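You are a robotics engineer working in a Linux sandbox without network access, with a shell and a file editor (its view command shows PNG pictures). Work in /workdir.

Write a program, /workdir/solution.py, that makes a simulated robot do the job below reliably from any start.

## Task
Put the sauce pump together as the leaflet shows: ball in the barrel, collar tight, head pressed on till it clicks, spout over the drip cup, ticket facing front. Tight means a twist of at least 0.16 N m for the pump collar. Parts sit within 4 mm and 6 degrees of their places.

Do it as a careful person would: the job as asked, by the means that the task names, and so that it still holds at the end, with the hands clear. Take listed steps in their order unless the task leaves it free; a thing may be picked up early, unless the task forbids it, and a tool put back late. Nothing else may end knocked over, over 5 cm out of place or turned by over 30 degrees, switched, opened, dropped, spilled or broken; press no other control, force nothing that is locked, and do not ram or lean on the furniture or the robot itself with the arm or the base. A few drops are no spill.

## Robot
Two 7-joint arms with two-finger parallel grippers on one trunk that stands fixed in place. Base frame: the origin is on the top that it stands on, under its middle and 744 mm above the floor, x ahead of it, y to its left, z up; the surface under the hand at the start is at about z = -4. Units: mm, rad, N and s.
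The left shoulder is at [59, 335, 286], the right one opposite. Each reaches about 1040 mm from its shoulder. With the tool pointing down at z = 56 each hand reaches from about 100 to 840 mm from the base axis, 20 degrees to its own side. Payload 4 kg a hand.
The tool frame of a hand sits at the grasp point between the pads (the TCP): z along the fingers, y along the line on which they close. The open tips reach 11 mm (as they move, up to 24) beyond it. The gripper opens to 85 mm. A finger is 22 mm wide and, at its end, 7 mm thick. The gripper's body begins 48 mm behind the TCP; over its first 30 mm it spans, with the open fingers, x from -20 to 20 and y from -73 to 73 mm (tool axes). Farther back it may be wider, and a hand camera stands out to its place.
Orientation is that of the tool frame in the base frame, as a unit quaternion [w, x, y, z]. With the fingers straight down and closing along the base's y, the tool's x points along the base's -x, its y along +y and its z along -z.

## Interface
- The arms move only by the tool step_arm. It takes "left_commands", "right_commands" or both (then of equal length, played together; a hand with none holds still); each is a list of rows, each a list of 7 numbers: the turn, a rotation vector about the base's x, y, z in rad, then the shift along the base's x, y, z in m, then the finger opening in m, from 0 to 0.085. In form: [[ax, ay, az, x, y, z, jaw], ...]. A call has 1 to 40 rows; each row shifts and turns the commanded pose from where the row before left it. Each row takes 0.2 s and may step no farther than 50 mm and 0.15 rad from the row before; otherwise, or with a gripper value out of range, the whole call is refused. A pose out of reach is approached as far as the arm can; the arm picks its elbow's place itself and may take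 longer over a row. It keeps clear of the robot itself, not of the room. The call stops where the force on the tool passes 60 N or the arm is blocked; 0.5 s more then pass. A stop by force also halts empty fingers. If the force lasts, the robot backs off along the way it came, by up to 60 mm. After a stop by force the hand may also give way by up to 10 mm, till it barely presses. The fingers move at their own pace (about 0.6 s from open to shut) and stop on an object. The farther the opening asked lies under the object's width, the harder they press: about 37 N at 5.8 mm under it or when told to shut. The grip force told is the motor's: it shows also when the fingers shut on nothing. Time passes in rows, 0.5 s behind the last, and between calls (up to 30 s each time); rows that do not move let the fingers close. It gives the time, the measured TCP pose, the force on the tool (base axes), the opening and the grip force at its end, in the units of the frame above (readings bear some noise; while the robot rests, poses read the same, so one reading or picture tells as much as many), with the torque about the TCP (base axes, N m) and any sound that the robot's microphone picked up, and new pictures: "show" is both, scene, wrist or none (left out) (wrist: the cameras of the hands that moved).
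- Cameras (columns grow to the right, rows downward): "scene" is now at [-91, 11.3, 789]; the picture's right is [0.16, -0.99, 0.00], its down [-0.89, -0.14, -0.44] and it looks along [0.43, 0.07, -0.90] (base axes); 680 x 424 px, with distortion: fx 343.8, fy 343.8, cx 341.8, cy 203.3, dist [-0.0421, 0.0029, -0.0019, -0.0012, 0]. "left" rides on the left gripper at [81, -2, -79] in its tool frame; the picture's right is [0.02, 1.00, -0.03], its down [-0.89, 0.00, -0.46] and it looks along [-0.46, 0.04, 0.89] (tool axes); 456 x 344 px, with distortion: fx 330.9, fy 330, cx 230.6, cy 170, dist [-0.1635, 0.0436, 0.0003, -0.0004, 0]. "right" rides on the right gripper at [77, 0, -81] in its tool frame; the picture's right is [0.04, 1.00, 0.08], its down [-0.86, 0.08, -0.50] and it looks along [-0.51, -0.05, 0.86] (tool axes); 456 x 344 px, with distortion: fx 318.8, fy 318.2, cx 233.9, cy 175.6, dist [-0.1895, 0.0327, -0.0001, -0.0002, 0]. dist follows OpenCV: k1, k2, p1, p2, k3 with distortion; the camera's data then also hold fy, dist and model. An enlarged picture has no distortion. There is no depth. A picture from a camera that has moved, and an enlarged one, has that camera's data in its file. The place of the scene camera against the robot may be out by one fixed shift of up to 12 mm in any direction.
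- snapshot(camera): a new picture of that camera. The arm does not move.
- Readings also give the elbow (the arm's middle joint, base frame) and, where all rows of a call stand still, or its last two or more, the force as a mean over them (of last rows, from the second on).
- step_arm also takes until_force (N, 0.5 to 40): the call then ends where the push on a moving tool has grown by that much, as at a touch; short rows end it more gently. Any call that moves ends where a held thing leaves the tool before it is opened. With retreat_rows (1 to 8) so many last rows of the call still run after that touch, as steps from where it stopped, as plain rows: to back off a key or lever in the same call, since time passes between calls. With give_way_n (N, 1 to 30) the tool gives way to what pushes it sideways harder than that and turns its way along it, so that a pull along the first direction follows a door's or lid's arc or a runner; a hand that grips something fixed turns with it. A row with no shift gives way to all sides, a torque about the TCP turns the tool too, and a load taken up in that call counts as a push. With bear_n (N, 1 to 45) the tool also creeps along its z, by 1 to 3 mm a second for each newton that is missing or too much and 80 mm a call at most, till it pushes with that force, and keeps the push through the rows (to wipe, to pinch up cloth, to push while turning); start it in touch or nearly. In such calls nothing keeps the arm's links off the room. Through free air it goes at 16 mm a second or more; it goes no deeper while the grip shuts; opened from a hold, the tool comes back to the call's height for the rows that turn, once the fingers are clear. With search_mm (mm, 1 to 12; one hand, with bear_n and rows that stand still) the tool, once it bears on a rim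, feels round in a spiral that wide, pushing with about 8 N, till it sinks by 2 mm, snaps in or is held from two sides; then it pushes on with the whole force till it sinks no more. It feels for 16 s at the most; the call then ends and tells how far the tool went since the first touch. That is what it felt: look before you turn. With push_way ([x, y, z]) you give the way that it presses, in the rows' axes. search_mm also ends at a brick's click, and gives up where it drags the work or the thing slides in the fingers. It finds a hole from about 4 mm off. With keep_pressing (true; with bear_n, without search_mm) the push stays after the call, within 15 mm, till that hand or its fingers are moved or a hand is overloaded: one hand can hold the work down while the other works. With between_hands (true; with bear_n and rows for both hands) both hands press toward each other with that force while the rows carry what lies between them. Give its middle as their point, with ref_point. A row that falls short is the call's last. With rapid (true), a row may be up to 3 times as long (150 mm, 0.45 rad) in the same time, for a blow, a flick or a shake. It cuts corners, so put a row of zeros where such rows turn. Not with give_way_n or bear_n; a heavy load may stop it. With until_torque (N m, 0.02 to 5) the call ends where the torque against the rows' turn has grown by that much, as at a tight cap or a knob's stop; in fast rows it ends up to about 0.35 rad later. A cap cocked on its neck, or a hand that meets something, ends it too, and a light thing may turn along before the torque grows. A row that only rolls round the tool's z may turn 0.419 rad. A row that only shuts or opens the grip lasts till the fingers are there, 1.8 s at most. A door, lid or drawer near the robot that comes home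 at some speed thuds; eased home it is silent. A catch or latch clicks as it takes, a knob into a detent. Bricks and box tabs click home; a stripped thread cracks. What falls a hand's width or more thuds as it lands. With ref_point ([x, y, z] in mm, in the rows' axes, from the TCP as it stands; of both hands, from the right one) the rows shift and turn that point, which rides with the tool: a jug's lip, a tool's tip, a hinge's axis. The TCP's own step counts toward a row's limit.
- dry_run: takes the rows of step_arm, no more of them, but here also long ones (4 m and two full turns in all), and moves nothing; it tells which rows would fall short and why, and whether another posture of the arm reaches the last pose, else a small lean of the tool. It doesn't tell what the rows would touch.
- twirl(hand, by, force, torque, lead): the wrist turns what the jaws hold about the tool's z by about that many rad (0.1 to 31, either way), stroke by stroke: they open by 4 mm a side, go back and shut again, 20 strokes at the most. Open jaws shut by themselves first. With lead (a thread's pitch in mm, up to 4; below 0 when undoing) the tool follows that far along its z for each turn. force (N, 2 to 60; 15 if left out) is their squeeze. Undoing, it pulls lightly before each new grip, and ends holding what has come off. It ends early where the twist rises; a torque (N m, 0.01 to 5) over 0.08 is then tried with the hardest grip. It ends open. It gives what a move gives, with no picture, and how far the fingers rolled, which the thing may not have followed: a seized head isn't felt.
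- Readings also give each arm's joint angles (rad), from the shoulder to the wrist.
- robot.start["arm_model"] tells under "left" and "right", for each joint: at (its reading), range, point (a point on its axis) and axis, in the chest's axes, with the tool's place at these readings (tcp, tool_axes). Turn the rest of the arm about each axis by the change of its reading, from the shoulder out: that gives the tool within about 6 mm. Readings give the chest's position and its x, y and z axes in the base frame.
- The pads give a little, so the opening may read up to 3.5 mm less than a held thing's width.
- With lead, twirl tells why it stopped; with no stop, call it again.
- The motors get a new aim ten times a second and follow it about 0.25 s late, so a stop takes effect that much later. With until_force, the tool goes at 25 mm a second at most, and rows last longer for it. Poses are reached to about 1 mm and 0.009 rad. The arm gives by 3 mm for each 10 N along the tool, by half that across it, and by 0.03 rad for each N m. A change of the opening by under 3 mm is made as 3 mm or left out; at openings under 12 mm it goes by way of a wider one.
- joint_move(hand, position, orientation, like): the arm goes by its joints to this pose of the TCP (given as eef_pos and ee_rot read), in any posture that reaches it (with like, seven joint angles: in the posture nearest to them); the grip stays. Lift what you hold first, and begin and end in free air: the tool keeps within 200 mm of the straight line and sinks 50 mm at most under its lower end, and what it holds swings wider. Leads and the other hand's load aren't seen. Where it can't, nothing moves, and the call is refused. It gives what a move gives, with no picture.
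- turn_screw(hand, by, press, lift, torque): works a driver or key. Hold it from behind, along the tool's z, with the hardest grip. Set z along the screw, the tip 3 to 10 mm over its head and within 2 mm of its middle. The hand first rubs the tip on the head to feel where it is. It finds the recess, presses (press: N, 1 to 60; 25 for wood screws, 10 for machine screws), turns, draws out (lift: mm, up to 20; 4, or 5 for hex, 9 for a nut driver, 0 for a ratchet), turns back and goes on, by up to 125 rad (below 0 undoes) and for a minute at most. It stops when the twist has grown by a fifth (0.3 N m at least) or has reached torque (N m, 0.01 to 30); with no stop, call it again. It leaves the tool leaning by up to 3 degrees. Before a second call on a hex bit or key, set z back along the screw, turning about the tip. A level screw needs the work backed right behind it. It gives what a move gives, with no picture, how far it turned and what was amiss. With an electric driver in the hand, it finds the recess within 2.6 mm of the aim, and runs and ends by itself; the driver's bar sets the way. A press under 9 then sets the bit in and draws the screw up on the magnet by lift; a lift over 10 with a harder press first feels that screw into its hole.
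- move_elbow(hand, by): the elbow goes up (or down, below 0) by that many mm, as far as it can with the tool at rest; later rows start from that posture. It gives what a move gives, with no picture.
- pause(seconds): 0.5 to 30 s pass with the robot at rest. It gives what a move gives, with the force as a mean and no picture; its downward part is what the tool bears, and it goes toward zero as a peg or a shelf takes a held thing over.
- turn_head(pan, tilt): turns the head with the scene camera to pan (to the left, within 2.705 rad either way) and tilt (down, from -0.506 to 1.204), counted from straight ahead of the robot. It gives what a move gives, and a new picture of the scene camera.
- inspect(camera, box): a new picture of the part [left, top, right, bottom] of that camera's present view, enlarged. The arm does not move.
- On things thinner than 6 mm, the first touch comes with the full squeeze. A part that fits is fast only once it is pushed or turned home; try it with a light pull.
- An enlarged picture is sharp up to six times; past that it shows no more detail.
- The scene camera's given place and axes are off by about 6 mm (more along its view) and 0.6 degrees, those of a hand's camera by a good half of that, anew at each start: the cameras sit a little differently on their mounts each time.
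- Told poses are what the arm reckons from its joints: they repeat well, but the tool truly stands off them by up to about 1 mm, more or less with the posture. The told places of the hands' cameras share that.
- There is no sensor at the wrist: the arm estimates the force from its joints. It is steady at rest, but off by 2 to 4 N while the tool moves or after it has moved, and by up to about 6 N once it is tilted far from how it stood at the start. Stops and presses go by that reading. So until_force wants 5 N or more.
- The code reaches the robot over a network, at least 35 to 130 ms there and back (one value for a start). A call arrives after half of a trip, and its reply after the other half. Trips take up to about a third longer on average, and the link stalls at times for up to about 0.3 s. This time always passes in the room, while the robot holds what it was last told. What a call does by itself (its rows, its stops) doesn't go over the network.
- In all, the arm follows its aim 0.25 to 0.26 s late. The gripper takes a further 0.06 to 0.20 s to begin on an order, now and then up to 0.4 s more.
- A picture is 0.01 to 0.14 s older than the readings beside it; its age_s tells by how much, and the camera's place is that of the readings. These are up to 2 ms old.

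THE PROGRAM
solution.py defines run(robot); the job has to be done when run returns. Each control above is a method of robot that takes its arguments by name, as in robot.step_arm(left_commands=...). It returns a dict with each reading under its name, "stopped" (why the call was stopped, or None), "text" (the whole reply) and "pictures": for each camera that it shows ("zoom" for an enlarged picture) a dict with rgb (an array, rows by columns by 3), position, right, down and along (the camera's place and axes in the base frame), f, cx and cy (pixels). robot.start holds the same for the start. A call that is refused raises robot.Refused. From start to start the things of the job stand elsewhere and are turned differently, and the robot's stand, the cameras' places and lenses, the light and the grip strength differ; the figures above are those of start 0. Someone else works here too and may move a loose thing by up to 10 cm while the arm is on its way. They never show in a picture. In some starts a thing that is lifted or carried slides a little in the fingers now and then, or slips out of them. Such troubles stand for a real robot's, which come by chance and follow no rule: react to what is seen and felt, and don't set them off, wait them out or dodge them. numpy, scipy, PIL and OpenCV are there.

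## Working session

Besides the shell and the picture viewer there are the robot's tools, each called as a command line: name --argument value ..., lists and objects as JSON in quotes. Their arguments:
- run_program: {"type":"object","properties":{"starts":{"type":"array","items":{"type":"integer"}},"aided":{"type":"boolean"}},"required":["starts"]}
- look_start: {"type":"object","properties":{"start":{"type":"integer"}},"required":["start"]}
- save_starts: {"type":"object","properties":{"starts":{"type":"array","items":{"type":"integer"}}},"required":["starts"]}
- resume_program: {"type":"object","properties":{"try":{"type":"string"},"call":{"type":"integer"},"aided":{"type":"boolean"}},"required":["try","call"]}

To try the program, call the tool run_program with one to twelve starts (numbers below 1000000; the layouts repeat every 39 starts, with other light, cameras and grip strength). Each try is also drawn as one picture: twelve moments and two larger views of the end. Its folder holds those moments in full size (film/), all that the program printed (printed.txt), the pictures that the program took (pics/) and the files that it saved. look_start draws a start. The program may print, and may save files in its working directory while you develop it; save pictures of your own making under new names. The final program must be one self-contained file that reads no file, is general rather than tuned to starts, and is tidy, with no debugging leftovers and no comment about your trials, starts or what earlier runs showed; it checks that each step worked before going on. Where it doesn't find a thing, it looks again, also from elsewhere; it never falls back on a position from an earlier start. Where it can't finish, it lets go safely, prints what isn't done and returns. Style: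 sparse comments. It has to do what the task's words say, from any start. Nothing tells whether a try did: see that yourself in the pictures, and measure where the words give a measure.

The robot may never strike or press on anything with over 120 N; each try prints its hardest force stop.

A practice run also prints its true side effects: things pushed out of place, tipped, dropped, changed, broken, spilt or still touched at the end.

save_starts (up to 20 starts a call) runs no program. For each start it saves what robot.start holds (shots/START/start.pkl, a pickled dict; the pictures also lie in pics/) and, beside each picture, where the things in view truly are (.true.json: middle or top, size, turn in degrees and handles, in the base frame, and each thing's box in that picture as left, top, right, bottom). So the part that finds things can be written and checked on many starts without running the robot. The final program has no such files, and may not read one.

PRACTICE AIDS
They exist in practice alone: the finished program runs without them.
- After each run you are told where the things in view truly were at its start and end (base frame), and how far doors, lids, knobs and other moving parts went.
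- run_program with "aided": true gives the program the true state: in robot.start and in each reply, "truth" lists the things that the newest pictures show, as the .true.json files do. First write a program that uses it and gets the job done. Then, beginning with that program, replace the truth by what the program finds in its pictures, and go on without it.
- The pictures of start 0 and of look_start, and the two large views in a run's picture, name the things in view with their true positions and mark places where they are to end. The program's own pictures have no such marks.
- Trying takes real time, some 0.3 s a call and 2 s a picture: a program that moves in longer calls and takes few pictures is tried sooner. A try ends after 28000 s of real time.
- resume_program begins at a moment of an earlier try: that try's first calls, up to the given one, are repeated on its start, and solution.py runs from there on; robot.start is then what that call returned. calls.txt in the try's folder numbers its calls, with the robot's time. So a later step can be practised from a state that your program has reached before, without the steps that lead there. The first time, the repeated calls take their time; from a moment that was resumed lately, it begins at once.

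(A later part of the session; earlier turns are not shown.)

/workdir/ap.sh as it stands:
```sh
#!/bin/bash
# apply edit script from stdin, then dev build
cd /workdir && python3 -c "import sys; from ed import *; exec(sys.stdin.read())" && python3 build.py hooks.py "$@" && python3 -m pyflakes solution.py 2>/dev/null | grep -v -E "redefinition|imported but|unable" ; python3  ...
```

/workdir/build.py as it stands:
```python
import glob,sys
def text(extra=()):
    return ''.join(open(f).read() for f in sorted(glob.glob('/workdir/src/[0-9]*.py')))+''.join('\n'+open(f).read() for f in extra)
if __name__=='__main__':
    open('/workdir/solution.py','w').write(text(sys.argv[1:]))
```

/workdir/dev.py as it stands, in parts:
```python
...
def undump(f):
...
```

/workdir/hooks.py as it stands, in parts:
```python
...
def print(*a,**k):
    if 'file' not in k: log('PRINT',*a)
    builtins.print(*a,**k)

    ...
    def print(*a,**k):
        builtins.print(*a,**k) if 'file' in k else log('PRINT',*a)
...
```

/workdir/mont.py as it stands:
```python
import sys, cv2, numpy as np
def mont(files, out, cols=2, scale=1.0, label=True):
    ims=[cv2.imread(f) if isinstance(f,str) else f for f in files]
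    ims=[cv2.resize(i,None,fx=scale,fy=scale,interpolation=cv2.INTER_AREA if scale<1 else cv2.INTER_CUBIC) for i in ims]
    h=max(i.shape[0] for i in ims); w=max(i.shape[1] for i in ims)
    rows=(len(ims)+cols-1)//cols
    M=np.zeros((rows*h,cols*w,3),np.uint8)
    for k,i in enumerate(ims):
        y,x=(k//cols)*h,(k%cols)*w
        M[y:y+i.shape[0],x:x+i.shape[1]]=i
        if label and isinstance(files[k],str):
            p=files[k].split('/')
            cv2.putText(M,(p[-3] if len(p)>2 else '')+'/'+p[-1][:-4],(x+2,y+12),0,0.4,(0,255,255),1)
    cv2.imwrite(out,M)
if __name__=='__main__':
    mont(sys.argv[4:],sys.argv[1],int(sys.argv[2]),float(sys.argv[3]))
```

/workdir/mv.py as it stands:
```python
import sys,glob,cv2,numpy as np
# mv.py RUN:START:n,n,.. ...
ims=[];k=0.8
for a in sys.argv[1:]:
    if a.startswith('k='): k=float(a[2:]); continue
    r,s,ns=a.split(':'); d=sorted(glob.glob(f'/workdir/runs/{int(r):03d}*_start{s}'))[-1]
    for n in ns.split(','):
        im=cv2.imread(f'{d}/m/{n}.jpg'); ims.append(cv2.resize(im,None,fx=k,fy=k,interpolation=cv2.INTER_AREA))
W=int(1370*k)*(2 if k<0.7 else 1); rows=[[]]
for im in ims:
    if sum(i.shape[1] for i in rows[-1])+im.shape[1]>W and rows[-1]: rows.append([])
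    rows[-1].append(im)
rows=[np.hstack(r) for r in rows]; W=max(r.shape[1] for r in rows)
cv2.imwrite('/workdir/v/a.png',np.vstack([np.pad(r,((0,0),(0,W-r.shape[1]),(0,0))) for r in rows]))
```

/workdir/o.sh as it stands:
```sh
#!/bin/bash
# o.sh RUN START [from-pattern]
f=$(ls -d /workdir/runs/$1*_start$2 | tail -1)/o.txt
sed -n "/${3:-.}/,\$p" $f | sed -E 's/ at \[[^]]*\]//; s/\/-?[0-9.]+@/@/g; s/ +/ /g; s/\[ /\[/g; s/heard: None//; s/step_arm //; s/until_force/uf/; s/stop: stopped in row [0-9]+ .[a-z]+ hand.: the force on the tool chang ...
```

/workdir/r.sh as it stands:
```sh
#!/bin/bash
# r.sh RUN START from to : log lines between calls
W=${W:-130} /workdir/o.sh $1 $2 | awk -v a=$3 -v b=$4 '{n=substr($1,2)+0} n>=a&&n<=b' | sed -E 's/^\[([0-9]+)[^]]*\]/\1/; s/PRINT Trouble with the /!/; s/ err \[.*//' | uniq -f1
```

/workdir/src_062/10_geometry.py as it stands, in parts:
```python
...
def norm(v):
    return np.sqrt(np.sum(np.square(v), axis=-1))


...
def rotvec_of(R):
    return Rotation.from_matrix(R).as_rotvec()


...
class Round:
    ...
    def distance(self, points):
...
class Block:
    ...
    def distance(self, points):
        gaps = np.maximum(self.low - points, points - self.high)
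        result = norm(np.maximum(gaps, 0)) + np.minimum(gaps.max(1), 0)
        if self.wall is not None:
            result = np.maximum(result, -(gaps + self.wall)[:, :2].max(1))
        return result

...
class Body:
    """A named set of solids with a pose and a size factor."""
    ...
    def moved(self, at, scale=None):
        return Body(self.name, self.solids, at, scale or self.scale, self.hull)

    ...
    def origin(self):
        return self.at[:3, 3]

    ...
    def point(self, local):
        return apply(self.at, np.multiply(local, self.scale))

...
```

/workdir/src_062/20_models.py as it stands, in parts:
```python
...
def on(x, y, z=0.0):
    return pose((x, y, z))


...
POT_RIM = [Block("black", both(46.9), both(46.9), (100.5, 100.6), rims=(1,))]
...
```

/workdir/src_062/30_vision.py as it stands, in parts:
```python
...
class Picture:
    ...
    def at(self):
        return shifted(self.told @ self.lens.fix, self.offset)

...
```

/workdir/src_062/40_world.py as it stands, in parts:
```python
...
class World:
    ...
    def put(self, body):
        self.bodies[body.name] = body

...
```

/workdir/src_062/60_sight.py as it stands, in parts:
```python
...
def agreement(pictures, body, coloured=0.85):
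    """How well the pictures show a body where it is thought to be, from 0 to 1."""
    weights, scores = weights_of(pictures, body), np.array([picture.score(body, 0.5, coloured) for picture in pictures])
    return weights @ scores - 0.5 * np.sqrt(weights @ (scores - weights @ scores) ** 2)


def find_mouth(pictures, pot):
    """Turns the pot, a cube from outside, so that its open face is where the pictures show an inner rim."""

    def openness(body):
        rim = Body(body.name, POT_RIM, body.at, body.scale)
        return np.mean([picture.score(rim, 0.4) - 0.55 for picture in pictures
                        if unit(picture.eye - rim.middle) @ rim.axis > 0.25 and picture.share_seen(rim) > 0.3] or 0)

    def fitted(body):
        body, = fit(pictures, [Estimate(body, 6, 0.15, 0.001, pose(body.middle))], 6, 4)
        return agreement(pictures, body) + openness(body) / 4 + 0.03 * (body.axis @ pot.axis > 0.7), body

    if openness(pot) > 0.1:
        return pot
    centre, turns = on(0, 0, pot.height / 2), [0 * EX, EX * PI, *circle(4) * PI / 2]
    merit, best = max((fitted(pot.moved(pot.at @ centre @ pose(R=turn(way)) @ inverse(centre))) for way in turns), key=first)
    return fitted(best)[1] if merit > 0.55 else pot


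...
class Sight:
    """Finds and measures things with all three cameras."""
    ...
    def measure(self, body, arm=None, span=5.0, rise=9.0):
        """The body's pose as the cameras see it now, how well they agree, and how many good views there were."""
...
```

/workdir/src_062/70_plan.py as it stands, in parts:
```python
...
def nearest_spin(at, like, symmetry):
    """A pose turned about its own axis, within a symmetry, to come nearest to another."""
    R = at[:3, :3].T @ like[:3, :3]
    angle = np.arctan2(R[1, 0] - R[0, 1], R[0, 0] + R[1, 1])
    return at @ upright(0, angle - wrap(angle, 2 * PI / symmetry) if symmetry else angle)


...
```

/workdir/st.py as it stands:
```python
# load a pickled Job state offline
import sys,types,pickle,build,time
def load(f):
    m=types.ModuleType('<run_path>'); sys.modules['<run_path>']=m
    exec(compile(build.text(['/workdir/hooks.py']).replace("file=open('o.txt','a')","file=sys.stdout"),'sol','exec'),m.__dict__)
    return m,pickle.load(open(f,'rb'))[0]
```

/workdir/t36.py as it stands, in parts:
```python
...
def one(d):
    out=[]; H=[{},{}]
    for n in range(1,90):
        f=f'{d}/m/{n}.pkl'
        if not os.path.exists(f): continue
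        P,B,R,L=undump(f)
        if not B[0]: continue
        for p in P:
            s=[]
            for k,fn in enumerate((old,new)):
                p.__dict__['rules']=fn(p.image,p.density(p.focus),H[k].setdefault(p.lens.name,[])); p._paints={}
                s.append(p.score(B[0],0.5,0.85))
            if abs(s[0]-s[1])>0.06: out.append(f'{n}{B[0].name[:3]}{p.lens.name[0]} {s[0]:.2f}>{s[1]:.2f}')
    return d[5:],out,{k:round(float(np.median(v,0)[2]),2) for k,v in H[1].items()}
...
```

View /workdir/runs/062_start118/film.png

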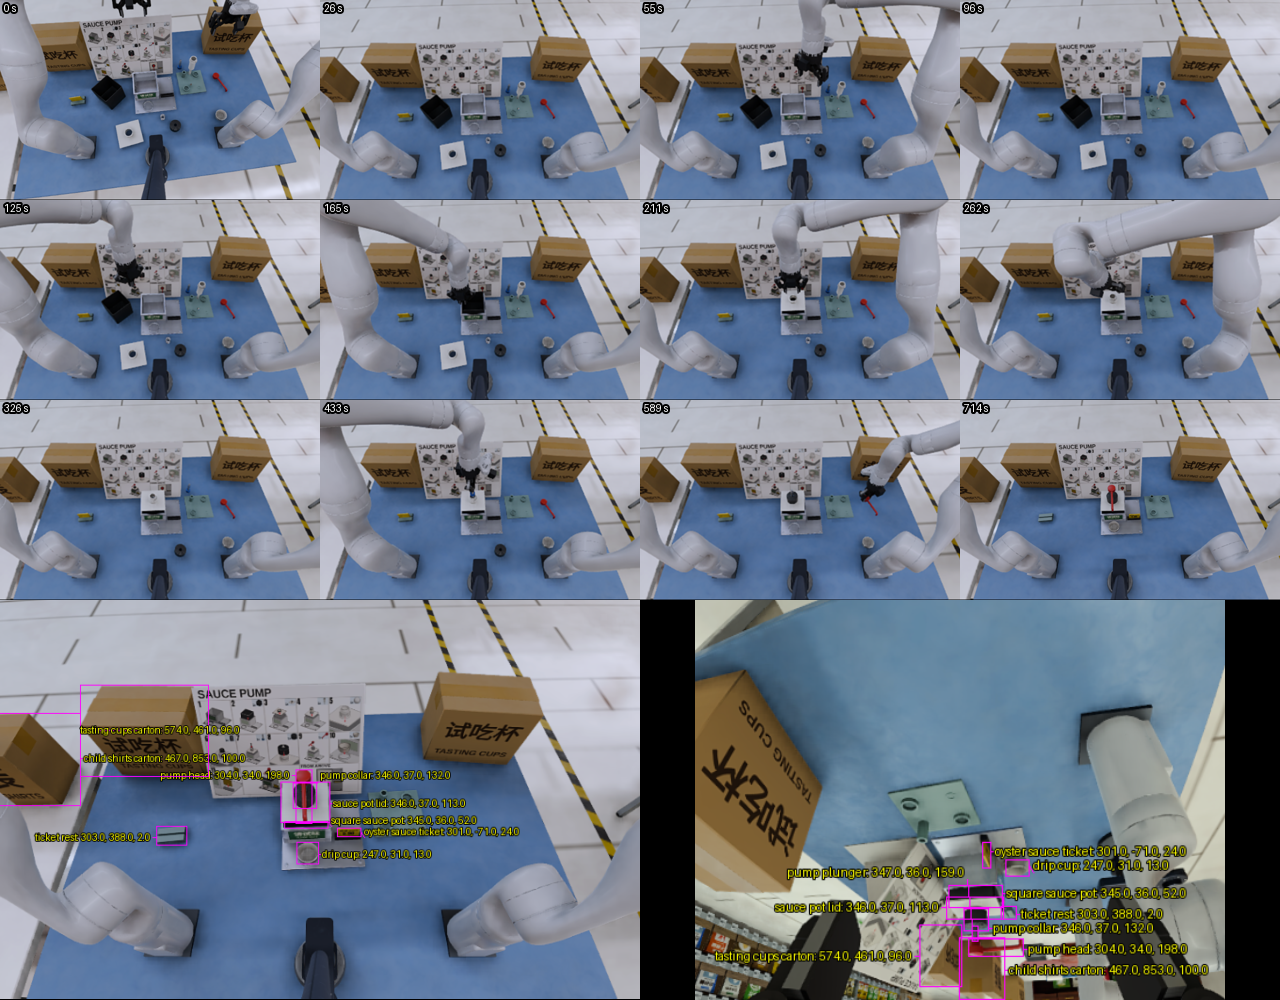

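```bash
cd /workdir && echo 119; grep -n " miss pot" runs/062_start119/o.txt | head; ./r.sh 062 119 110 190 | grep -i "pot\|GAP\|slide" | head -30; echo 122; W=170 ./r.sh 062 122 244 262; echo 123;  ./r.sh 062 123 490 562 | grep -v "step_arm"
```

```text
119
27:[141 124s 260r] miss pot 123.3 -5.1 14.8
36:[172 149s 314r] miss pot 5.7 4.6 0.8
47:[207 174s 366r] miss pot 2.1 2.6 0.8
141 STEP pot
141 miss pot 123.3 -5.1 14.8
150 plan pot 0.0r left cost 1.2 grip 0.4 tilt 0 roll 0.3
156 m24 pot 0.76 s0.82@0.9 l0.70@0.9 r0.87@0.8 tilt 0.6
165 m25 pot 0.79 s0.88@0.8 l0.74@0.6 r0.80@1.0 tilt 0.7
165 slide [-0.7 0.1 0.3] [0.2 0.3 -0.1]
167 GAP 1.810803894283353
172 m26 pot 0.67 s0.83@0.6 l0.59@0.7 r0.75@0.7 tilt 0.8
172 miss pot 5.7 4.6 0.8
181 plan pot 0.1r left cost 0.6 grip 0.4 tilt 1 roll 0.8
188 m27 pot 0.70 s0.83@0.6 l0.61@0.7 r0.80@0.7 tilt 0.2
122
248 m28 spring 0.74 s0.77@0.8 l0.15@0.2 r0.78@1.0 tilt 0.4
250 right {'uf': 8.0} pos [485.0, -87.0, 44.3] F [0.9, 0.6, 0.4] open 34.9 stop: 
253 !spring: the fingers did not get hold of the spring.
253 miss spring 179.4 -88.7 0.4
258 plan spring 0.0r right cost 1.0 grip 0.4 tilt 0 roll -0.8
123
493 m58 ticket 0.79 s0.81@0.3 l0.77@0.7 r0.79@0.7 tilt 0.6
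493 slide [-0.6 0.6 -1.2] [-0.3 -0. 0. ]
497 m59 ticket 0.81 s0.79@0.3 l0.80@0.7 r0.81@0.7 tilt 0.5
497 slide [0. 0.4 0.4] [-0. -0.2 -0.2]
499 left {'uf': 6.0} pos [295.6, 63.4, 53.9] F [-1.9, -0.1, 0.3] open 3.8 TOUCH 
499 GAP 0.17245474558585272
504 m60 ticket 0.61 s0.19@0.4 l0.69@0.9 r0.72@0.7 tilt 1.2
504 miss ticket 4.7 0.1 1.4
504 plan ticket 0.1r left cost 1.7 grip 1.3 tilt 13 roll -1.3
511 m61 ticket 0.54 s0.27@0.5 l0.58@0.9 r0.69@0.7 tilt 1.6
513 left {'uf': 8.0} pos [291.7, 66.6, 55.0] F [-1.9, 0.5, 0.3] open 17.8 stop: 
520 m62 ticket 0.80 s0.80@0.4 l0.77@0.7 r0.80@0.7 tilt 0.7
520 slide [0. 0.3 0.2] [-0. 0.9 -0.2]
522 left {'uf': 6.0} pos [294.0, 63.1, 55.3] F [-1.4, -0.1, 0.2] open 3.8 TOUCH 
522 GAP 0.8391469419775888
527 m63 ticket 0.78 s0.57@0.3 l0.81@0.7 r0.86@0.7 tilt 7.0
527 miss ticket 4.8 -0.3 7.0
527 plan ticket 0.1r left cost 1.7 grip 1.3 tilt 14 roll -1.3
534 m64 ticket 0.83 s0.61@0.4 l0.89@0.9 r0.86@0.7 tilt 7.1
536 left {'uf': 8.0} pos [299.1, 59.8, 53.7] F [-2.5, -0.4, 0.8] open 17.8 stop: 
542 m65 ticket 0.80 s0.80@0.4 l0.77@0.7 r0.79@0.7 tilt 0.2
542 slide [0.1 0.5 -0.3] [0. 0.4 -0.1]
544 left {'uf': 6.0} pos [294.5, 63.8, 53.9] F [-1.2, 0.7, -0.7] open 3.8 TOUCH 
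544 GAP -0.014813551031899408
549 m66 ticket 0.83 s0.51@0.3 l0.91@0.9 r0.82@0.7 tilt 0.2
549 miss ticket 0.9 0.1 0.4
553 STEP ticket
556 m67 ticket 0.76 s0.70@0.7 l0.87@0.7 r0.83@0.7 tilt 0.3
556 miss ticket 2.6 -0.4 0.3
556 STEP cup
559 m68 cup 0.76 s0.76@0.9 l0.81@0.8 r0.63@0.4 tilt 0.5
559 miss cup 2.2 -0.1 0.5
559 STEP head
562 m69 head 0.74 s0.84@1.0 l0.74@1.0 r0.72@1.0 tilt 2.0
562 miss head 2.5 0.5 2.0
562 END maxrss 338 cpu 83
```

```bash
cd /workdir && grep -E "^\[[0-9]+ [^]]*\] m[0-9]+ (pot|stand|lid|board)" runs/062_start119/o.txt | cut -c1-170 | head -16; python3 mv.py k=0.8 062:119:26,30; python3 - <<'EOF'
from st import *
import numpy as np
for s in 117,118,119,120,121,122,123,88:
    m,j=load(f'runs/062_start{s}/state_pot.pkl')
    print(s,round(j.world.scale,3),j.world['stand'].origin,round(np.degrees(j.world['stand'].yaw),1),[(l.fix[:3,3].round(1).tolist(),np.degrees(m.rotvec_of(l.fix[:3,:3])).round(1).tolist()) for l in j.rig.lenses])
EOF
```

```text
[48 66s 101r] m1 stand 0.66 s0.76/0.80@1.0 l0.32/0.68@1.0 r0.73/0.85@1.0 l0.84/0.89@1.0 l0.93/0.93@0.9 l0.77/0.85@1.0 r0.85/0.90@1.0 r0.90/0.92@1.0 r0.71/0.75@1.0 at [281
[64 66s 134r] m2 board 0.80 s0.85/0.86@1.0 l0.71/0.83@0.5 r0.81/0.82@1.0 at [ 354.6 -243.6   14.3] tilt 0.1
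[67 66s 141r] m3 pot 0.84 s0.83/0.83@1.0 l0.86/0.87@1.0 r0.90/0.92@0.8 at [346.9  98.2  41.6] tilt 0.5
[70 66s 148r] m4 lid 0.83 s0.92/0.93@1.0 l0.84/0.86@0.9 r0.80/0.84@1.0 at [130.8 194.2   6.5] tilt 0.1
[156 130s 277r] m24 pot 0.76 s0.82/0.83@0.9 l0.70/0.74@0.9 r0.87/0.90@0.8 at [346.9  99.7  42.3] tilt 0.6
[165 140s 297r] m25 pot 0.79 s0.88/0.89@0.8 l0.74/0.74@0.6 r0.80/0.82@1.0 at [311.3 -20.4 132.6] tilt 0.7
[172 149s 314r] m26 pot 0.67 s0.83/0.84@0.6 l0.59/0.64@0.7 r0.75/0.81@0.7 at [315.9 -15.8  51.4] tilt 0.8
[188 154s 331r] m27 pot 0.70 s0.83/0.85@0.6 l0.61/0.64@0.7 r0.80/0.84@0.7 at [314.4 -18.   49.7] tilt 0.2
[196 163s 345r] m28 pot 0.79 s0.88/0.88@0.8 l0.76/0.76@0.6 r0.78/0.81@1.0 at [310.7 -19.  130.7] tilt 0.8
[200 165s 352r] m29 pot 0.79 s0.88/0.88@0.8 l0.74/0.75@0.6 r0.79/0.81@1.0 at [312.7 -20.  133.9] tilt 0.2
[207 174s 366r] m30 pot 0.71 s0.78/0.80@0.6 l0.66/0.69@0.7 r0.79/0.83@0.7 at [313.9 -18.6  49.5] tilt 0.4
[226 199s 403r] m31 lid 0.84 s0.93/0.93@0.4 l0.86/0.88@0.9 r0.83/0.85@0.9 at [131.1 195.2   6.5] tilt 0.2
[235 209s 420r] m32 lid 0.83 s0.96/0.96@0.4 l0.81/0.85@0.9 r0.84/0.86@0.9 at [314.2 -18.9 125.5] tilt 0.4
[239 211s 425r] m33 lid 0.83 s0.97/0.97@0.4 l0.80/0.85@0.9 r0.85/0.87@0.9 at [313.7 -20.3 127.3] tilt 0.1
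[246 217s 436r] m34 lid 0.83 s0.93/0.93@0.4 l0.87/0.87@1.0 r0.82/0.82@0.9 at [313.2 -20.6 103.6] tilt 0.3
[431 474s 888r] m50 lid 0.71 s0.75/0.79@0.3 l0.78/0.82@0.5 r0.66/0.75@0.4 at [312.3 -19.6  93.5] tilt 0.3
117 0.979 [369.7 165.4  -3.3] -5.8 [([1.4, 3.0, -6.2], [0.7, 0.5, 0.4]), ([2.6, 2.4, -2.0], [-0.0, -0.2, -0.2]), ([-0.0, -0.9, -5.1], [-0.3, 0.1, 0.1])]
118 1.034 [345.5  35.7  -4.9] 2.7 [([5.8, -3.3, 3.4], [0.0, 0.4, -0.2]), ([-4.6, -1.1, 0.0], [-0.1, 0.2, 0.3]), ([1.6, -2.7, 3.2], [0.1, 0.4, -0.2])]
119 0.961 [312.6 -20.   -6.7] -1.3 [([-6.3, -4.2, -1.4], [0.2, -0.0, 0.3]), ([-0.9, -3.3, 0.6], [-0.0, 0.3, 0.0]), ([-1.6, -5.0, -4.3], [-0.2, 0.2, -0.1])]
120 0.978 [291.1 167.8   0.4] -3.0 [([0.1, 0.8, -4.0], [0.2, 0.1, -0.2]), ([-3.3, -1.3, 4.0], [-0.1, 0.1, 0.1]), ([2.8, -0.8, -8.8], [0.2, 0.0, -0.3])]
121 0.958 [ 381.4 -149.7   -2.2] 4.0 [([-15.9, -3.2, 0.4], [0.1, -0.2, -0.0]), ([-1.9, -0.1, 2.9], [-0.1, -0.3, -0.0]), ([-2.0, -3.6, 4.0], [0.1, -0.1, 0.4])]
122 0.987 [374.6  54.9  -1. ] -0.1 [([-4.9, 7.8, -3.7], [-0.6, -0.3, -0.6]), ([-3.2, 1.5, -7.8], [0.3, -0.0, -0.2]), ([-1.0, 1.2, 3.9], [0.3, -0.1, 0.3])]
123 1.012 [399.9 113.6  -6.1] -39.8 [([-0.5, -4.9, -6.5], [0.3, -0.2, 0.3]), ([-0.4, -0.7, 4.2], [-0.2, -0.2, -0.0]), ([-0.6, 2.4, 4.0], [0.2, 0.3, -0.1])]
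88 0.977 [350.5 160.4  -6.9] 6.8 [([-1.2, 8.1, -4.8], [-0.4, -0.1, -0.3]), ([-1.4, -2.0, -5.1], [-0.2, -0.1, 0.1]), ([-0.6, 1.8, -2.4], [0.2, -0.3, 0.2])]
```

View /workdir/v/a.png

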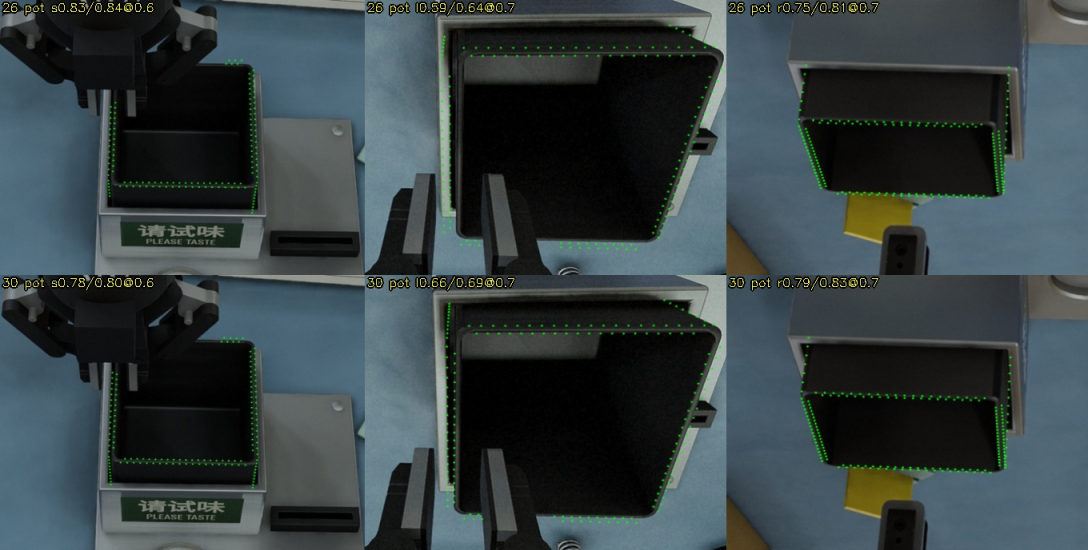

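```bash
cd /workdir && cat rm.py; cat jd.py | head -30
```

```text
from dev import *
log=print
def remeasure(run,n):
    P,B,R,L=undump(f'runs/{run}/m/{n}.pkl'); w=World(); w.scale=B[0].scale
    s=Sight(None,w,None); s.view=lambda *a,**k:P
    for p in P: p.offset=np.zeros(3)
    b,score,_=s.measure(B[0]); return B[0],b,score
if __name__=='__main__':
    for a in sys.argv[1:]:
        r,s,ns=a.split(':')
        for n in ns.split(','):
            t=time.time(); o,b,sc=remeasure(f'{r}_start{s}',n); print(a,n,b.name,*(round(np.degrees(np.arccos(x.axis[2])),1) for x in(o,b)),b.origin-o.origin,round(sc,2),round(time.time()-t,1))
import sys,re,glob
for d in sys.argv[1:]:
    t=open(d+'/texts.txt').read()
    for side in ('left','right'):
        last=None; out=[]
        for m in re.finditer(r'\n(\d+) step_arm.*?'+side+r'_eef_pos: \[(.*?)\].*?'+side+r'_joint angles: \[(.*?)\]\n'+side+r'_elbow: \[(.*?)\]',t,re.S):
            p=eval(m[2]); q=eval(m[3])
            if abs(p[0]-230)<3 and abs(abs(p[1])-600)<3:
                if last is None or abs(q[0]-last[0])>0.01: out.append(f'{m[1]}:{q[0]:.1f},{q[1]:.1f},{q[2]:.1f}')
                last=q
        print(d,side,' '.join(out))
```

```bash
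cd /workdir && cat > t40.py <<'EOF'
from dev import *
import dev,re,glob
log=print
G=Sight.measure.__globals__
_fm=G['find_mouth']
def fm(P,pot):
    rim=Body(pot.name,POT_RIM,pot.at,pot.scale)
    print('   before',(pot.point((0,0,100))-ref).round(1),round(agreement(P,pot),2),'rim',[round(p.score(rim,0.4),2) for p in P],end='')
    return _fm(P,pot)
G['find_mouth']=fm
for d in sorted(glob.glob('runs/062_start*')):
    for n in [m[1] for m in re.finditer(r'\] m(\d+) pot',open(d+'/o.txt').read())]:
        P,B,R,L=undump(f'{d}/m/{n}.pkl'); w=World(); w.scale=B[0].scale
        st=[b for b in P[0].screens if b.name=='stand'][0]; w.put(st); w.table=st.origin[2]; w.scale=st.scale
        if norm(B[0].origin-st.origin)>16: continue
        s=Sight(None,w,None); s.view=lambda *a,**k:P
        for dz in 0,3:
            for p in P: p.offset=np.zeros(3)
            g=B[0].moved(nearest_spin(st.at@on(0,0,5.3+dz),B[0].at,4),st.scale); ref=st.point((0,0,105.3))
            print(d[-3:],n,dz,end='')
            b,score,_=s.measure(g); print(' after',(b.point((0,0,100))-ref).round(1),round(score,2))
EOF
python3 t40.py 2>&1 | sed 's/np.float64//g'
```

```text
117 19 0   before [0.2 0.7 0.1] 0.8 rim [(0.76), (0.63), (0.63)] after [0.2 0.7 0.1] 0.8
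117 19 3   before [0.4 0.8 0.8] 0.82 rim [(0.76), (0.7), (0.64)] after [0.4 0.8 0.8] 0.82
118 19 0   before [-4.4 -1.   0.4] 0.02 rim [(0.49), (0.17), (0.04)] after [-4.4 -1.   0.4] 0.03
118 19 3   before [-4.9 -3.4 -1. ] 0.03 rim [(0.55), (0.06), (0.07)] after [-4.9 -3.4 -1. ] 0.04
118 23 0   before [ 0.6 -1.7 -0.4] 0.74 rim [(0.72), (0.69), (0.57)] after [ 0.6 -1.7 -0.4] 0.74
118 23 3   before [ 0.6 -1.7 -0.7] 0.73 rim [(0.72), (0.66), (0.55)] after [1.2 1.3 3.1] 0.73
119 26 0   before [ 1.5  0.2 -0.2] 0.74 rim [(0.69), (0.59), (0.59)] after [3.1 4.8 5.3] 0.67
119 26 3   before [ 1.5  0.2 -0.1] 0.75 rim [(0.69), (0.6), (0.6)] after [3.1 4.8 5.3] 0.67
119 27 0   before [ 1.3  0.2 -0.1] 0.76 rim [(0.71), (0.54), (0.62)] after [2.2 1.8 3.7] 0.71
119 27 3   before [1.4 0.2 0.2] 0.77 rim [(0.72), (0.56), (0.63)] after [2.2 1.8 3.6] 0.7
119 30 0   before [ 0.4 -0.4 -0.1] 0.74 rim [(0.7), (0.54), (0.57)] after [1.3 1.9 3.6] 0.72
119 30 3   before [ 0.4 -0.4 -0.2] 0.74 rim [(0.69), (0.53), (0.56)] after [1.3 2.  3.6] 0.72
120 19 0   before [-0.7 -0.7  0. ] 0.77 rim [(0.81), (0.48), (0.69)] after [-0.7 -0.7  0. ] 0.77
120 19 3   before [-0.6 -0.9  0.4] 0.8 rim [(0.81), (0.52), (0.69)] after [-0.6 -0.9  0.4] 0.8
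121 21 0   before [ 0.7 -0.1 -0.1] 0.85 rim [(0.78), (0.73), (0.72)] after [ 0.7 -0.1 -0.1] 0.85
121 21 3   before [ 0.7 -0.2  0. ] 0.85 rim [(0.78), (0.74), (0.73)] after [ 0.7 -0.2  0. ] 0.85
122 19 0   before [0.1 0.7 0.1] 0.74 rim [(0.79), (0.64), (0.6)] after [0.1 0.7 0.1] 0.74
122 19 3   before [0.1 0.8 0.3] 0.75 rim [(0.79), (0.67), (0.61)] after [0.1 0.8 0.3] 0.75
123 23 0   before [ 0.1 -0.  -0.4] 0.86 rim [(0.81), (0.76), (0.82)] after [ 0.1 -0.  -0.4] 0.86
123 23 3   before [ 0.2  0.8 -1.3] 0.84 rim [(0.78), (0.58), (0.83)] after [ 0.2  0.8 -1.3] 0.84
t88 26 0   before [ 0.7  0.5 -0.2] 0.79 rim [(0.73), (0.62), (0.72)] after [ 0.7  0.5 -0.2] 0.79
t88 26 3   before [ 0.7  0.6 -0.2] 0.8 rim [(0.73), (0.63), (0.72)] after [ 0.7  0.6 -0.2] 0.8
```

```bash
cd /workdir && ./ap.sh <<'EOF'
sub('60','''    return fitted(best)[1] if merit > 0.55 else pot
''','''    return fitted(best)[1] if merit > 0.55 and best.axis @ pot.axis < 0.7 else pot
''')
sub('40','''        return any(np.mean(other.distance(points[points[:, 2] > self.table + 7]) < 0) > 0.1 for other in others
''','''        points = points[points[:, 2] > self.table + 7]
        return any(np.sum(other.distance(points) < 0) > 0.1 * len(points) for other in others
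''')
EOF
awk '/^25[0-3] step_arm/,/right_grip_force/' runs/062_start122/texts.txt | grep -E "^25|right_(eef|open|grip|force)|^t:" | tr '\n' ' ' | cut -c1-1500; echo; W=150 ./r.sh 062 122 253 272; ./r.sh 062 88 60 150 | head -40
```

```text
250 step_arm {'until_force': 8.0} t: 223.5 right_eef_pos: [485.0, -87.0, 44.3] right_force: [0.9, 0.6, 0.4] right_opening: 34.9 right_grip_force: 0.1 251 step_arm {} t: 224.9 right_eef_pos: [485.0, -87.1, 44.3] right_force: [1.3, -0.4, -0.1] right_opening: 14.7 right_grip_force: 0.0 252 step_arm {} t: 226.2 right_eef_pos: [484.9, -87.1, 44.3] right_force: [1.4, -0.4, -0.1] right_opening: 34.9 right_grip_force: 0.0 253 step_arm {} t: 227.6 right_eef_pos: [485.5, -86.9, 75.8] right_force: [1.4, 0.1, -0.8] right_opening: 34.9 right_grip_force: 0.0 

253 !spring: the fingers did not get hold of the spring.
253 miss spring 179.4 -88.7 0.4
258 plan spring 0.0r right cost 1.0 grip 0.4 tilt 0 roll -0.8
263 m29 spring -0.00 s-0.00@1.0 l0.00@0.2 r-0.00@1.0 tilt 0.5
270 m30 spring -0.00 s0.00@1.0 l0.00@0.2 r0.00@1.0 tilt 0.4
65 m2 board 0.70 s0.83@1.0 l0.55@0.8 r0.77@1.0 tilt 0.1
68 m3 pot 0.82 s0.78@1.0 l0.90@0.9 r0.90@1.0 tilt 0.5
71 m4 lid 0.85 s0.86@1.0 l0.85@1.0 r0.83@0.8 tilt 0.1
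74 m5 barrel 0.72 s0.77@1.0 l0.79@0.9 r0.67@1.0 tilt 0.1
75 m6 collar 0.82 s0.81@0.9 tilt 0.3
79 m7 collar 0.75 s0.80@0.9 r0.72@1.0 tilt 0.7
81 m8 head 0.79 s0.84@1.0 l0.75@1.0 tilt 0.4
83 m9 cup 0.72 s0.84@1.0 l0.63@1.0 tilt 0.4
86 m10 cup 0.10 s0.54@1.0 l0.06@0.9 r0.08@1.0 tilt 1.6
88 m11 spring 0.56 s0.61@1.0 l0.51@1.0 tilt 0.2
90 m12 ball 0.09 s0.53@1.0 r0.00@1.0 tilt 0.0
92 m13 ball 0.16 s0.26@0.4 l0.00@0.2 tilt 0.0
94 m14 ball 0.50 s0.68@1.0 l0.42@1.0 tilt 0.0
104 m15 plunger 0.62 s0.63@0.4 l0.40@0.6 r0.71@1.0 tilt 0.1
115 m16 ticket 0.65 l0.78@1.0 r0.50@1.0 tilt 0.3
117 m17 rest 0.64 l0.70@0.9 r0.55@0.8 tilt 0.2
117 STEP pot
117 miss pot 389.7 -5.4 15.7
126 plan collar 42.5r NONE
126 plan plunger 42.0r left cost 27.0 grip 13.0 tilt 24 roll 1.2
126 plan plunger 41.3r left cost 27.0 grip 13.0 tilt 24 roll 1.2
131 m18 plunger 0.62 s0.60@0.4 l0.60@1.0 tilt 0.1
133 left {'uf': 8.0} pos [327.8, 135.1, 56.3] F [-0.9, -1.6, 0.1] open 16.8 stop: 
138 left {'uf': 6.0} pos [423.2, 331.4, 51.1] F [-1.5, 0.0, 4.3] open 11.3 stop: 
144 m19 plunger 0.61 s0.62@1.0 l0.64@1.0 r0.38@0.4 tilt 0.1
144 plan collar 37.8r NONE
145 m20 collar 0.81 s0.81@0.9 tilt 0.5
150 left {'uf': 6.0} pos [360.4, 184.0, 51.8] F [-2.1, -0.2, 2.6] open 0.0 TOUCH 
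```

```bash
cd /workdir && echo '{"pot":0.4,"lid":0.4,"barrel":0.5,"ball":0.5,"spring":0.6,"plunger":0.5,"collar":0.7,"head":0.8,"cup":0.8,"ticket":0.8}' > drop.json && python3 lint.py | head -3
```

```text
ARITY 1968 set()
ARITY 2356 ', '.join((part for part in PARTS if part not in job.done))
UNDEF top self
```

run_program --starts '[124,125,128,129,130,132,134,135]' --aided true

```text
start 124: the program ran to its end; ended at 2033 s after 1475 calls; force stops 0; side effects: pump collar on the floor; picture: runs/063_start124/film.png
truly, at the start (base frame, mm): square sauce pot middle [370.0, 361.0, 44.0], turned 159.0 degrees; sauce pot lid middle [128.0, 463.0, 7.0], turned -102.0 degrees; pump barrel middle [400.0, -43.0, 64.0], turned 22.0 degrees; valve ball middle [305.0, -82.0, 5.0], turned 134.0 degrees; pump spring middle [424.0, -230.0, 10.0], turned 60.0 degrees; pump plunger middle [270.0, 120.0, 33.0], turned -41.0 degrees; drip cup middle [183.0, -154.0, 5.0], turned -87.0 degrees; oyster sauce ticket middle [338.0, 517.0, 21.0], turned 63.0 degrees; pump collar middle [126.0, 7.0, 8.0], turned -102.0 degrees; pump head middle [234.0, -227.0, 6.0], turned -89.0 degrees; tasting cups carton middle [607.0, -302.0, 89.0], turned -105.0 degrees; draining board middle [357.0, -75.0, 15.0], turned -94.0 degrees; leaflet middle [598.0, 109.0, 127.0], turned -95.0 degrees
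truly, at the end (base frame, mm): square sauce pot middle [345.0, 187.0, 50.0], turned 179.0 degrees; sauce pot lid middle [345.0, 188.0, 111.0], turned -1.0 degrees; pump barrel middle [346.0, 188.0, 75.0], turned 109.0 degrees; valve ball middle [346.0, 187.0, 77.0], turned -57.0 degrees; pump spring middle [346.0, 188.0, 104.0], turned 107.0 degrees; pump plunger middle [346.0, 188.0, 157.0], turned -42.0 degrees; drip cup middle [246.0, 189.0, 11.0], turned 73.0 degrees; oyster sauce ticket middle [291.0, 85.0, 23.0], turned -91.0 degrees; pump head middle [234.0, -227.0, 6.0], turned -89.0 degrees; ticket rest middle [338.0, 517.0, 0.0], turned -117.0 degrees

start 125: the program ran to its end; ended at 1288 s after 893 calls; force stops 0; side effects: pump pot was dropped, not set down; picture: runs/063_start125/film.png
truly, at the start (base frame, mm): square sauce pot middle [403.0, 215.0, 42.0], turned 10.0 degrees; sauce pot lid middle [219.0, 4.0, 5.0], turned -80.0 degrees; pump barrel middle [481.0, -325.0, 62.0], turned 162.0 degrees; valve ball middle [415.0, -420.0, 3.0], turned 95.0 degrees; pump spring middle [297.0, -474.0, 8.0], turned 52.0 degrees; drip cup middle [190.0, -318.0, 3.0], turned -48.0 degrees; oyster sauce ticket middle [224.0, 160.0, 19.0], turned 136.0 degrees; pump collar middle [326.0, -371.0, 6.0], turned 15.0 degrees; pump head middle [457.0, -499.0, 4.0], turned -122.0 degrees; tasting cups carton middle [647.0, -573.0, 95.0], turned -29.0 degrees; draining board middle [456.0, -373.0, 13.0], turned -95.0 degrees; leaflet middle [649.0, -126.0, 117.0], turned -80.0 degrees
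truly, at the end (base frame, mm): square sauce pot middle [372.0, -126.0, 48.0], turned 6.0 degrees; sauce pot lid middle [370.0, -125.0, 108.0], turned 6.0 degrees; pump barrel middle [455.0, -360.0, 12.0], turned 65.0 degrees; valve ball middle [415.0, -420.0, 3.0], turned 95.0 degrees; pump spring middle [297.0, -474.0, 8.0], turned 52.0 degrees; pump plunger middle [100.0, -434.0, 25.0], turned -157.0 degrees; drip cup middle [276.0, -136.0, 9.0], turned -33.0 degrees; oyster sauce ticket middle [332.0, -233.0, 21.0], turned -84.0 degrees; pump collar middle [326.0, -371.0, 6.0], turned 15.0 degrees; pump head middle [457.0, -499.0, 4.0], turned -122.0 degrees; child shirts carton middle [449.0, 696.0, 86.0], turned -86.0 degrees; folded red t-shirt middle [1.0, 803.0, 42.0], turned -84.0 degrees

start 128: the program ran to its end; ended at 401 s after 484 calls; force stops 0; side effects: pump ticket was dropped, not set down; picture: runs/063_start128/film.png
truly, at the start (base frame, mm): square sauce pot middle [431.0, 174.0, 42.0], turned 67.0 degrees; sauce pot lid middle [168.0, 182.0, 5.0], turned 152.0 degrees; pump barrel middle [473.0, -285.0, 62.0], turned -130.0 degrees; pump spring middle [164.0, -114.0, 8.0], turned 55.0 degrees; pump plunger middle [373.0, -154.0, 31.0], turned -28.0 degrees; drip cup middle [247.0, -281.0, 4.0], turned -43.0 degrees; oyster sauce ticket middle [318.0, 216.0, 19.0], turned 94.0 degrees; pump collar middle [120.0, -202.0, 6.0], turned -109.0 degrees; pump head middle [397.0, -466.0, 4.0], turned -8.0 degrees; leaflet middle [589.0, -32.0, 115.0], turned -96.0 degrees; tasting cups carton middle [582.0, -530.0, 84.0], turned -138.0 degrees; draining board middle [407.0, -314.0, 13.0], turned -107.0 degrees
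truly, at the end (base frame, mm): square sauce pot middle [401.0, 152.0, 42.0], turned -92.0 degrees; sauce pot lid middle [168.0, 182.0, 5.0], turned 152.0 degrees; pump barrel middle [473.0, -285.0, 62.0], turned -130.0 degrees; valve ball middle [344.0, -314.0, 3.0], turned 57.0 degrees; pump spring middle [164.0, -114.0, 8.0], turned 55.0 degrees; pump plunger middle [373.0, -154.0, 31.0], turned -28.0 degrees; drip cup middle [280.0, -31.0, 9.0], turned 112.0 degrees; oyster sauce ticket middle [379.0, -50.0, -2.0], turned -160.0 degrees; pump collar middle [120.0, -202.0, 6.0], turned -109.0 degrees; pump head middle [397.0, -466.0, 4.0], turned -8.0 degrees; tasting cups carton middle [582.0, -530.0, 84.0], turned -138.0 degrees

start 129: the program ran to its end; ended at 1214 s after 992 calls; force stops 0; side effects: none; picture: runs/063_start129/film.png
truly, at the start (base frame, mm): square sauce pot middle [507.0, 253.0, 47.0], turned 27.0 degrees; sauce pot lid middle [231.0, 349.0, 10.0], turned -34.0 degrees; pump barrel middle [435.0, -119.0, 67.0], turned 161.0 degrees; valve ball middle [356.0, -189.0, 8.0], turned 92.0 degrees; pump spring middle [359.0, 4.0, 19.0], turned 124.0 degrees; pump plunger middle [56.0, -148.0, 30.0], turned -164.0 degrees; drip cup middle [271.0, -198.0, 9.0], turned -98.0 degrees; oyster sauce ticket middle [381.0, 429.0, 24.0], turned 66.0 degrees; pump collar middle [144.0, -70.0, 11.0], turned -92.0 degrees; pump head middle [297.0, -280.0, 9.0], turned -80.0 degrees; draining board middle [412.0, -145.0, 18.0], turned -86.0 degrees; leaflet middle [635.0, -54.0, 126.0], turned -92.0 degrees; tasting cups carton middle [621.0, -409.0, 101.0], turned -92.0 degrees; ticket rest middle [381.0, 429.0,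 4.0], turned -114.0 degrees
truly, at the end (base frame, mm): square sauce pot middle [379.0, 97.0, 53.0], turned -6.0 degrees; sauce pot lid middle [379.0, 96.0, 113.0], turned -5.0 degrees; pump barrel middle [379.0, 96.0, 78.0], turned 140.0 degrees; valve ball middle [378.0, 96.0, 80.0], turned -142.0 degrees; pump spring middle [379.0, 97.0, 106.0], turned -162.0 degrees; pump plunger middle [379.0, 96.0, 158.0], turned -19.0 degrees; drip cup middle [283.0, 104.0, 15.0], turned -55.0 degrees; oyster sauce ticket middle [323.0, -1.0, 26.0], turned -94.0 degrees; pump collar middle [379.0, 96.0, 132.0], turned -169.0 degrees; pump head middle [382.0, -79.0, 9.0], turned -88.0 degrees; ticket rest middle [381.0, 429.0, 4.0], turned -114.0 degrees

start 130: the program ran to its end; ended at 1672 s after 1339 calls; force stops 1, the hardest at 69 N; side effects: none; picture: runs/063_start130/film.png
truly, at the start (base frame, mm): square sauce pot middle [373.0, 257.0, 49.0], turned -78.0 degrees; sauce pot lid middle [512.0, 371.0, 11.0], turned -36.0 degrees; pump barrel middle [407.0, -122.0, 69.0], turned -69.0 degrees; valve ball middle [341.0, -158.0, 9.0], turned 148.0 degrees; pump spring middle [145.0, 173.0, 14.0], turned -131.0 degrees; pump plunger middle [384.0, 54.0, 37.0], turned 37.0 degrees; drip cup middle [225.0, -179.0, 10.0], turned -85.0 degrees; oyster sauce ticket middle [215.0, 346.0, 25.0], turned 59.0 degrees; pump collar middle [112.0, -81.0, 12.0], turned -171.0 degrees; pump head middle [257.0, -263.0, 10.0], turned -78.0 degrees; draining board middle [360.0, -147.0, 19.0], turned -103.0 degrees; leaflet middle [622.0, 18.0, 137.0], turned -101.0 degrees; tasting cups carton middle [561.0, -398.0, 89.0], turned -74.0 degrees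; ticket rest middle [215.0, 346.0, 4.0], turned -121.0 degrees
truly, at the end (base frame, mm): square sauce pot middle [372.0, 97.0, 55.0], turned -99.0 degrees; sauce pot lid middle [372.0, 97.0, 116.0], turned 81.0 degrees; pump barrel middle [372.0, 97.0, 80.0], turned -71.0 degrees; pump plunger middle [372.0, 97.0, 161.0], turned 105.0 degrees; drip cup middle [275.0, 108.0, 16.0], turned 14.0 degrees; oyster sauce ticket middle [311.0, -1.0, 27.0], turned -96.0 degrees; pump collar middle [372.0, 97.0, 135.0], turned -142.0 degrees; pump head middle [330.0, 101.0, 200.0], turned -96.0 degrees; ticket rest middle [215.0, 346.0, 4.0], turned -121.0 degrees

start 132: the program ran to its end; ended at 1155 s after 948 calls; force stops 0; side effects: none; picture: runs/063_start132/film.png
truly, at the start (base frame, mm): square sauce pot middle [413.0, 356.0, 39.0], turned 166.0 degrees; sauce pot lid middle [352.0, 169.0, 4.0], turned 92.0 degrees; pump barrel middle [375.0, -229.0, 58.0], turned 44.0 degrees; valve ball middle [300.0, -269.0, 3.0], turned 173.0 degrees; pump spring middle [361.0, -158.0, 7.0], turned -128.0 degrees; pump plunger middle [295.0, -317.0, 23.0], turned -79.0 degrees; drip cup middle [169.0, -283.0, 3.0], turned 95.0 degrees; oyster sauce ticket middle [220.0, 306.0, 17.0], turned 89.0 degrees; pump collar middle [162.0, -102.0, 6.0], turned -56.0 degrees; pump head middle [328.0, -425.0, 4.0], turned -73.0 degrees; tasting cups carton middle [561.0, -451.0, 94.0], turned -61.0 degrees; draining board middle [337.0, -237.0, 12.0], turned -91.0 degrees; leaflet middle [539.0, 56.0, 132.0], turned -90.0 degrees; ticket rest middle [220.0, 306.0, -2.0], turned -91.0 degrees
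truly, at the end (base frame, mm): square sauce pot middle [328.0, 15.0, 45.0], turned 87.0 degrees; sauce pot lid middle [328.0, 16.0, 101.0], turned -93.0 degrees; pump barrel middle [328.0, 15.0, 68.0], turned 40.0 degrees; valve ball middle [328.0, 16.0, 70.0], turned 170.0 degrees; pump spring middle [328.0, 17.0, 95.0], turned -152.0 degrees; pump plunger middle [328.0, 15.0, 144.0], turned -83.0 degrees; drip cup middle [239.0, 16.0, 8.0], turned -146.0 degrees; oyster sauce ticket middle [281.0, -79.0, 19.0], turned -91.0 degrees; pump collar middle [328.0, 16.0, 119.0], turned 136.0 degrees; pump head middle [288.0, 16.0, 180.0], turned -90.0 degrees; child shirts carton middle [502.0, 826.0, 84.0], turned -92.0 degrees; tasting cups carton middle [561.0, -451.0, 94.0], turned -61.0 degrees

start 134: the program ran to its end; ended at 609 s after 548 calls; force stops 0; side effects: none; picture: runs/063_start134/film.png
truly, at the start (base frame, mm): square sauce pot middle [325.0, 196.0, 43.0], turned 13.0 degrees; sauce pot lid middle [163.0, 176.0, 7.0], turned -9.0 degrees; pump barrel middle [415.0, -187.0, 62.0], turned 73.0 degrees; valve ball middle [355.0, -253.0, 5.0], turned -108.0 degrees; pump spring middle [347.0, 81.0, 10.0], turned -4.0 degrees; pump plunger middle [556.0, -283.0, 26.0], turned 36.0 degrees; drip cup middle [178.0, -195.0, 6.0], turned -78.0 degrees; oyster sauce ticket middle [267.0, 358.0, 20.0], turned 31.0 degrees; pump collar middle [192.0, -109.0, 8.0], turned -61.0 degrees; pump head middle [363.0, -377.0, 6.0], turned -81.0 degrees; leaflet middle [630.0, 3.0, 135.0], turned -91.0 degrees; tasting cups carton middle [606.0, -468.0, 93.0], turned -96.0 degrees; draining board middle [383.0, -244.0, 15.0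], turned -85.0 degrees; ticket rest middle [267.0, 358.0, 1.0], turned -149.0 degrees; tasting cups carton middle [630.0, 438.0, 93.0], turned -89.0 degrees
truly, at the end (base frame, mm): square sauce pot middle [357.0, -4.0, 48.0], turned -2.0 degrees; sauce pot lid middle [357.0, -4.0, 106.0], turned -1.0 degrees; pump barrel middle [443.0, -124.0, 9.0], turned -153.0 degrees; valve ball middle [355.0, -253.0, 5.0], turned -108.0 degrees; pump spring middle [337.0, 73.0, 10.0], turned 7.0 degrees; pump plunger middle [556.0, -283.0, 26.0], turned 36.0 degrees; drip cup middle [264.0, -2.0, 11.0], turned -127.0 degrees; oyster sauce ticket middle [307.0, -102.0, 22.0], turned -92.0 degrees; pump collar middle [189.0, -109.0, 8.0], turned -61.0 degrees; pump head middle [363.0, -377.0, 6.0], turned -81.0 degrees; ticket rest middle [267.0, 358.0, 1.0], turned -149.0 degrees

start 135: the program ran to its end; ended at 1146 s after 581 calls; force stops 0; side effects: none; picture: runs/063_start135/film.png
truly, at the start (base frame, mm): square sauce pot middle [335.0, 325.0, 41.0], turned -37.0 degrees; sauce pot lid middle [389.0, 497.0, 6.0], turned 19.0 degrees; pump barrel middle [414.0, -76.0, 60.0], turned 16.0 degrees; valve ball middle [306.0, -155.0, 4.0], turned -148.0 degrees; pump spring middle [104.0, 149.0, 9.0], turned 132.0 degrees; pump plunger middle [331.0, 20.0, 25.0], turned 75.0 degrees; drip cup middle [105.0, -11.0, 5.0], turned 98.0 degrees; pump collar middle [199.0, -150.0, 7.0], turned -72.0 degrees; pump head middle [375.0, -233.0, 5.0], turned -121.0 degrees; leaflet middle [559.0, 94.0, 134.0], turned -91.0 degrees; draining board middle [360.0, -111.0, 14.0], turned -89.0 degrees; tasting cups carton middle [510.0, 622.0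, 100.0], turned -69.0 degrees; tasting cups carton middle [636.0, -294.0, 100.0], turned -87.0 degrees
truly, at the end (base frame, mm): square sauce pot middle [305.0, 168.0, 47.0], turned -85.0 degrees; sauce pot lid middle [306.0, 169.0, 104.0], turned -175.0 degrees; pump barrel middle [305.0, 169.0, 70.0], turned 21.0 degrees; pump spring middle [123.0, 342.0, 9.0], turned 133.0 degrees; pump plunger middle [331.0, 20.0, 25.0], turned 75.0 degrees; drip cup middle [214.0, 162.0, 10.0], turned -55.0 degrees; oyster sauce ticket middle [266.0, 68.0, 21.0], turned -85.0 degrees; pump collar middle [199.0, -150.0, 7.0], turned -72.0 degrees; pump head middle [375.0, -233.0, 5.0], turned -121.0 degrees; tasting cups carton middle [510.0, 622.0, 100.0], turned -69.0 degrees; ticket rest middle [115.0, 415.0, 0.0], turned -86.0 degrees
```

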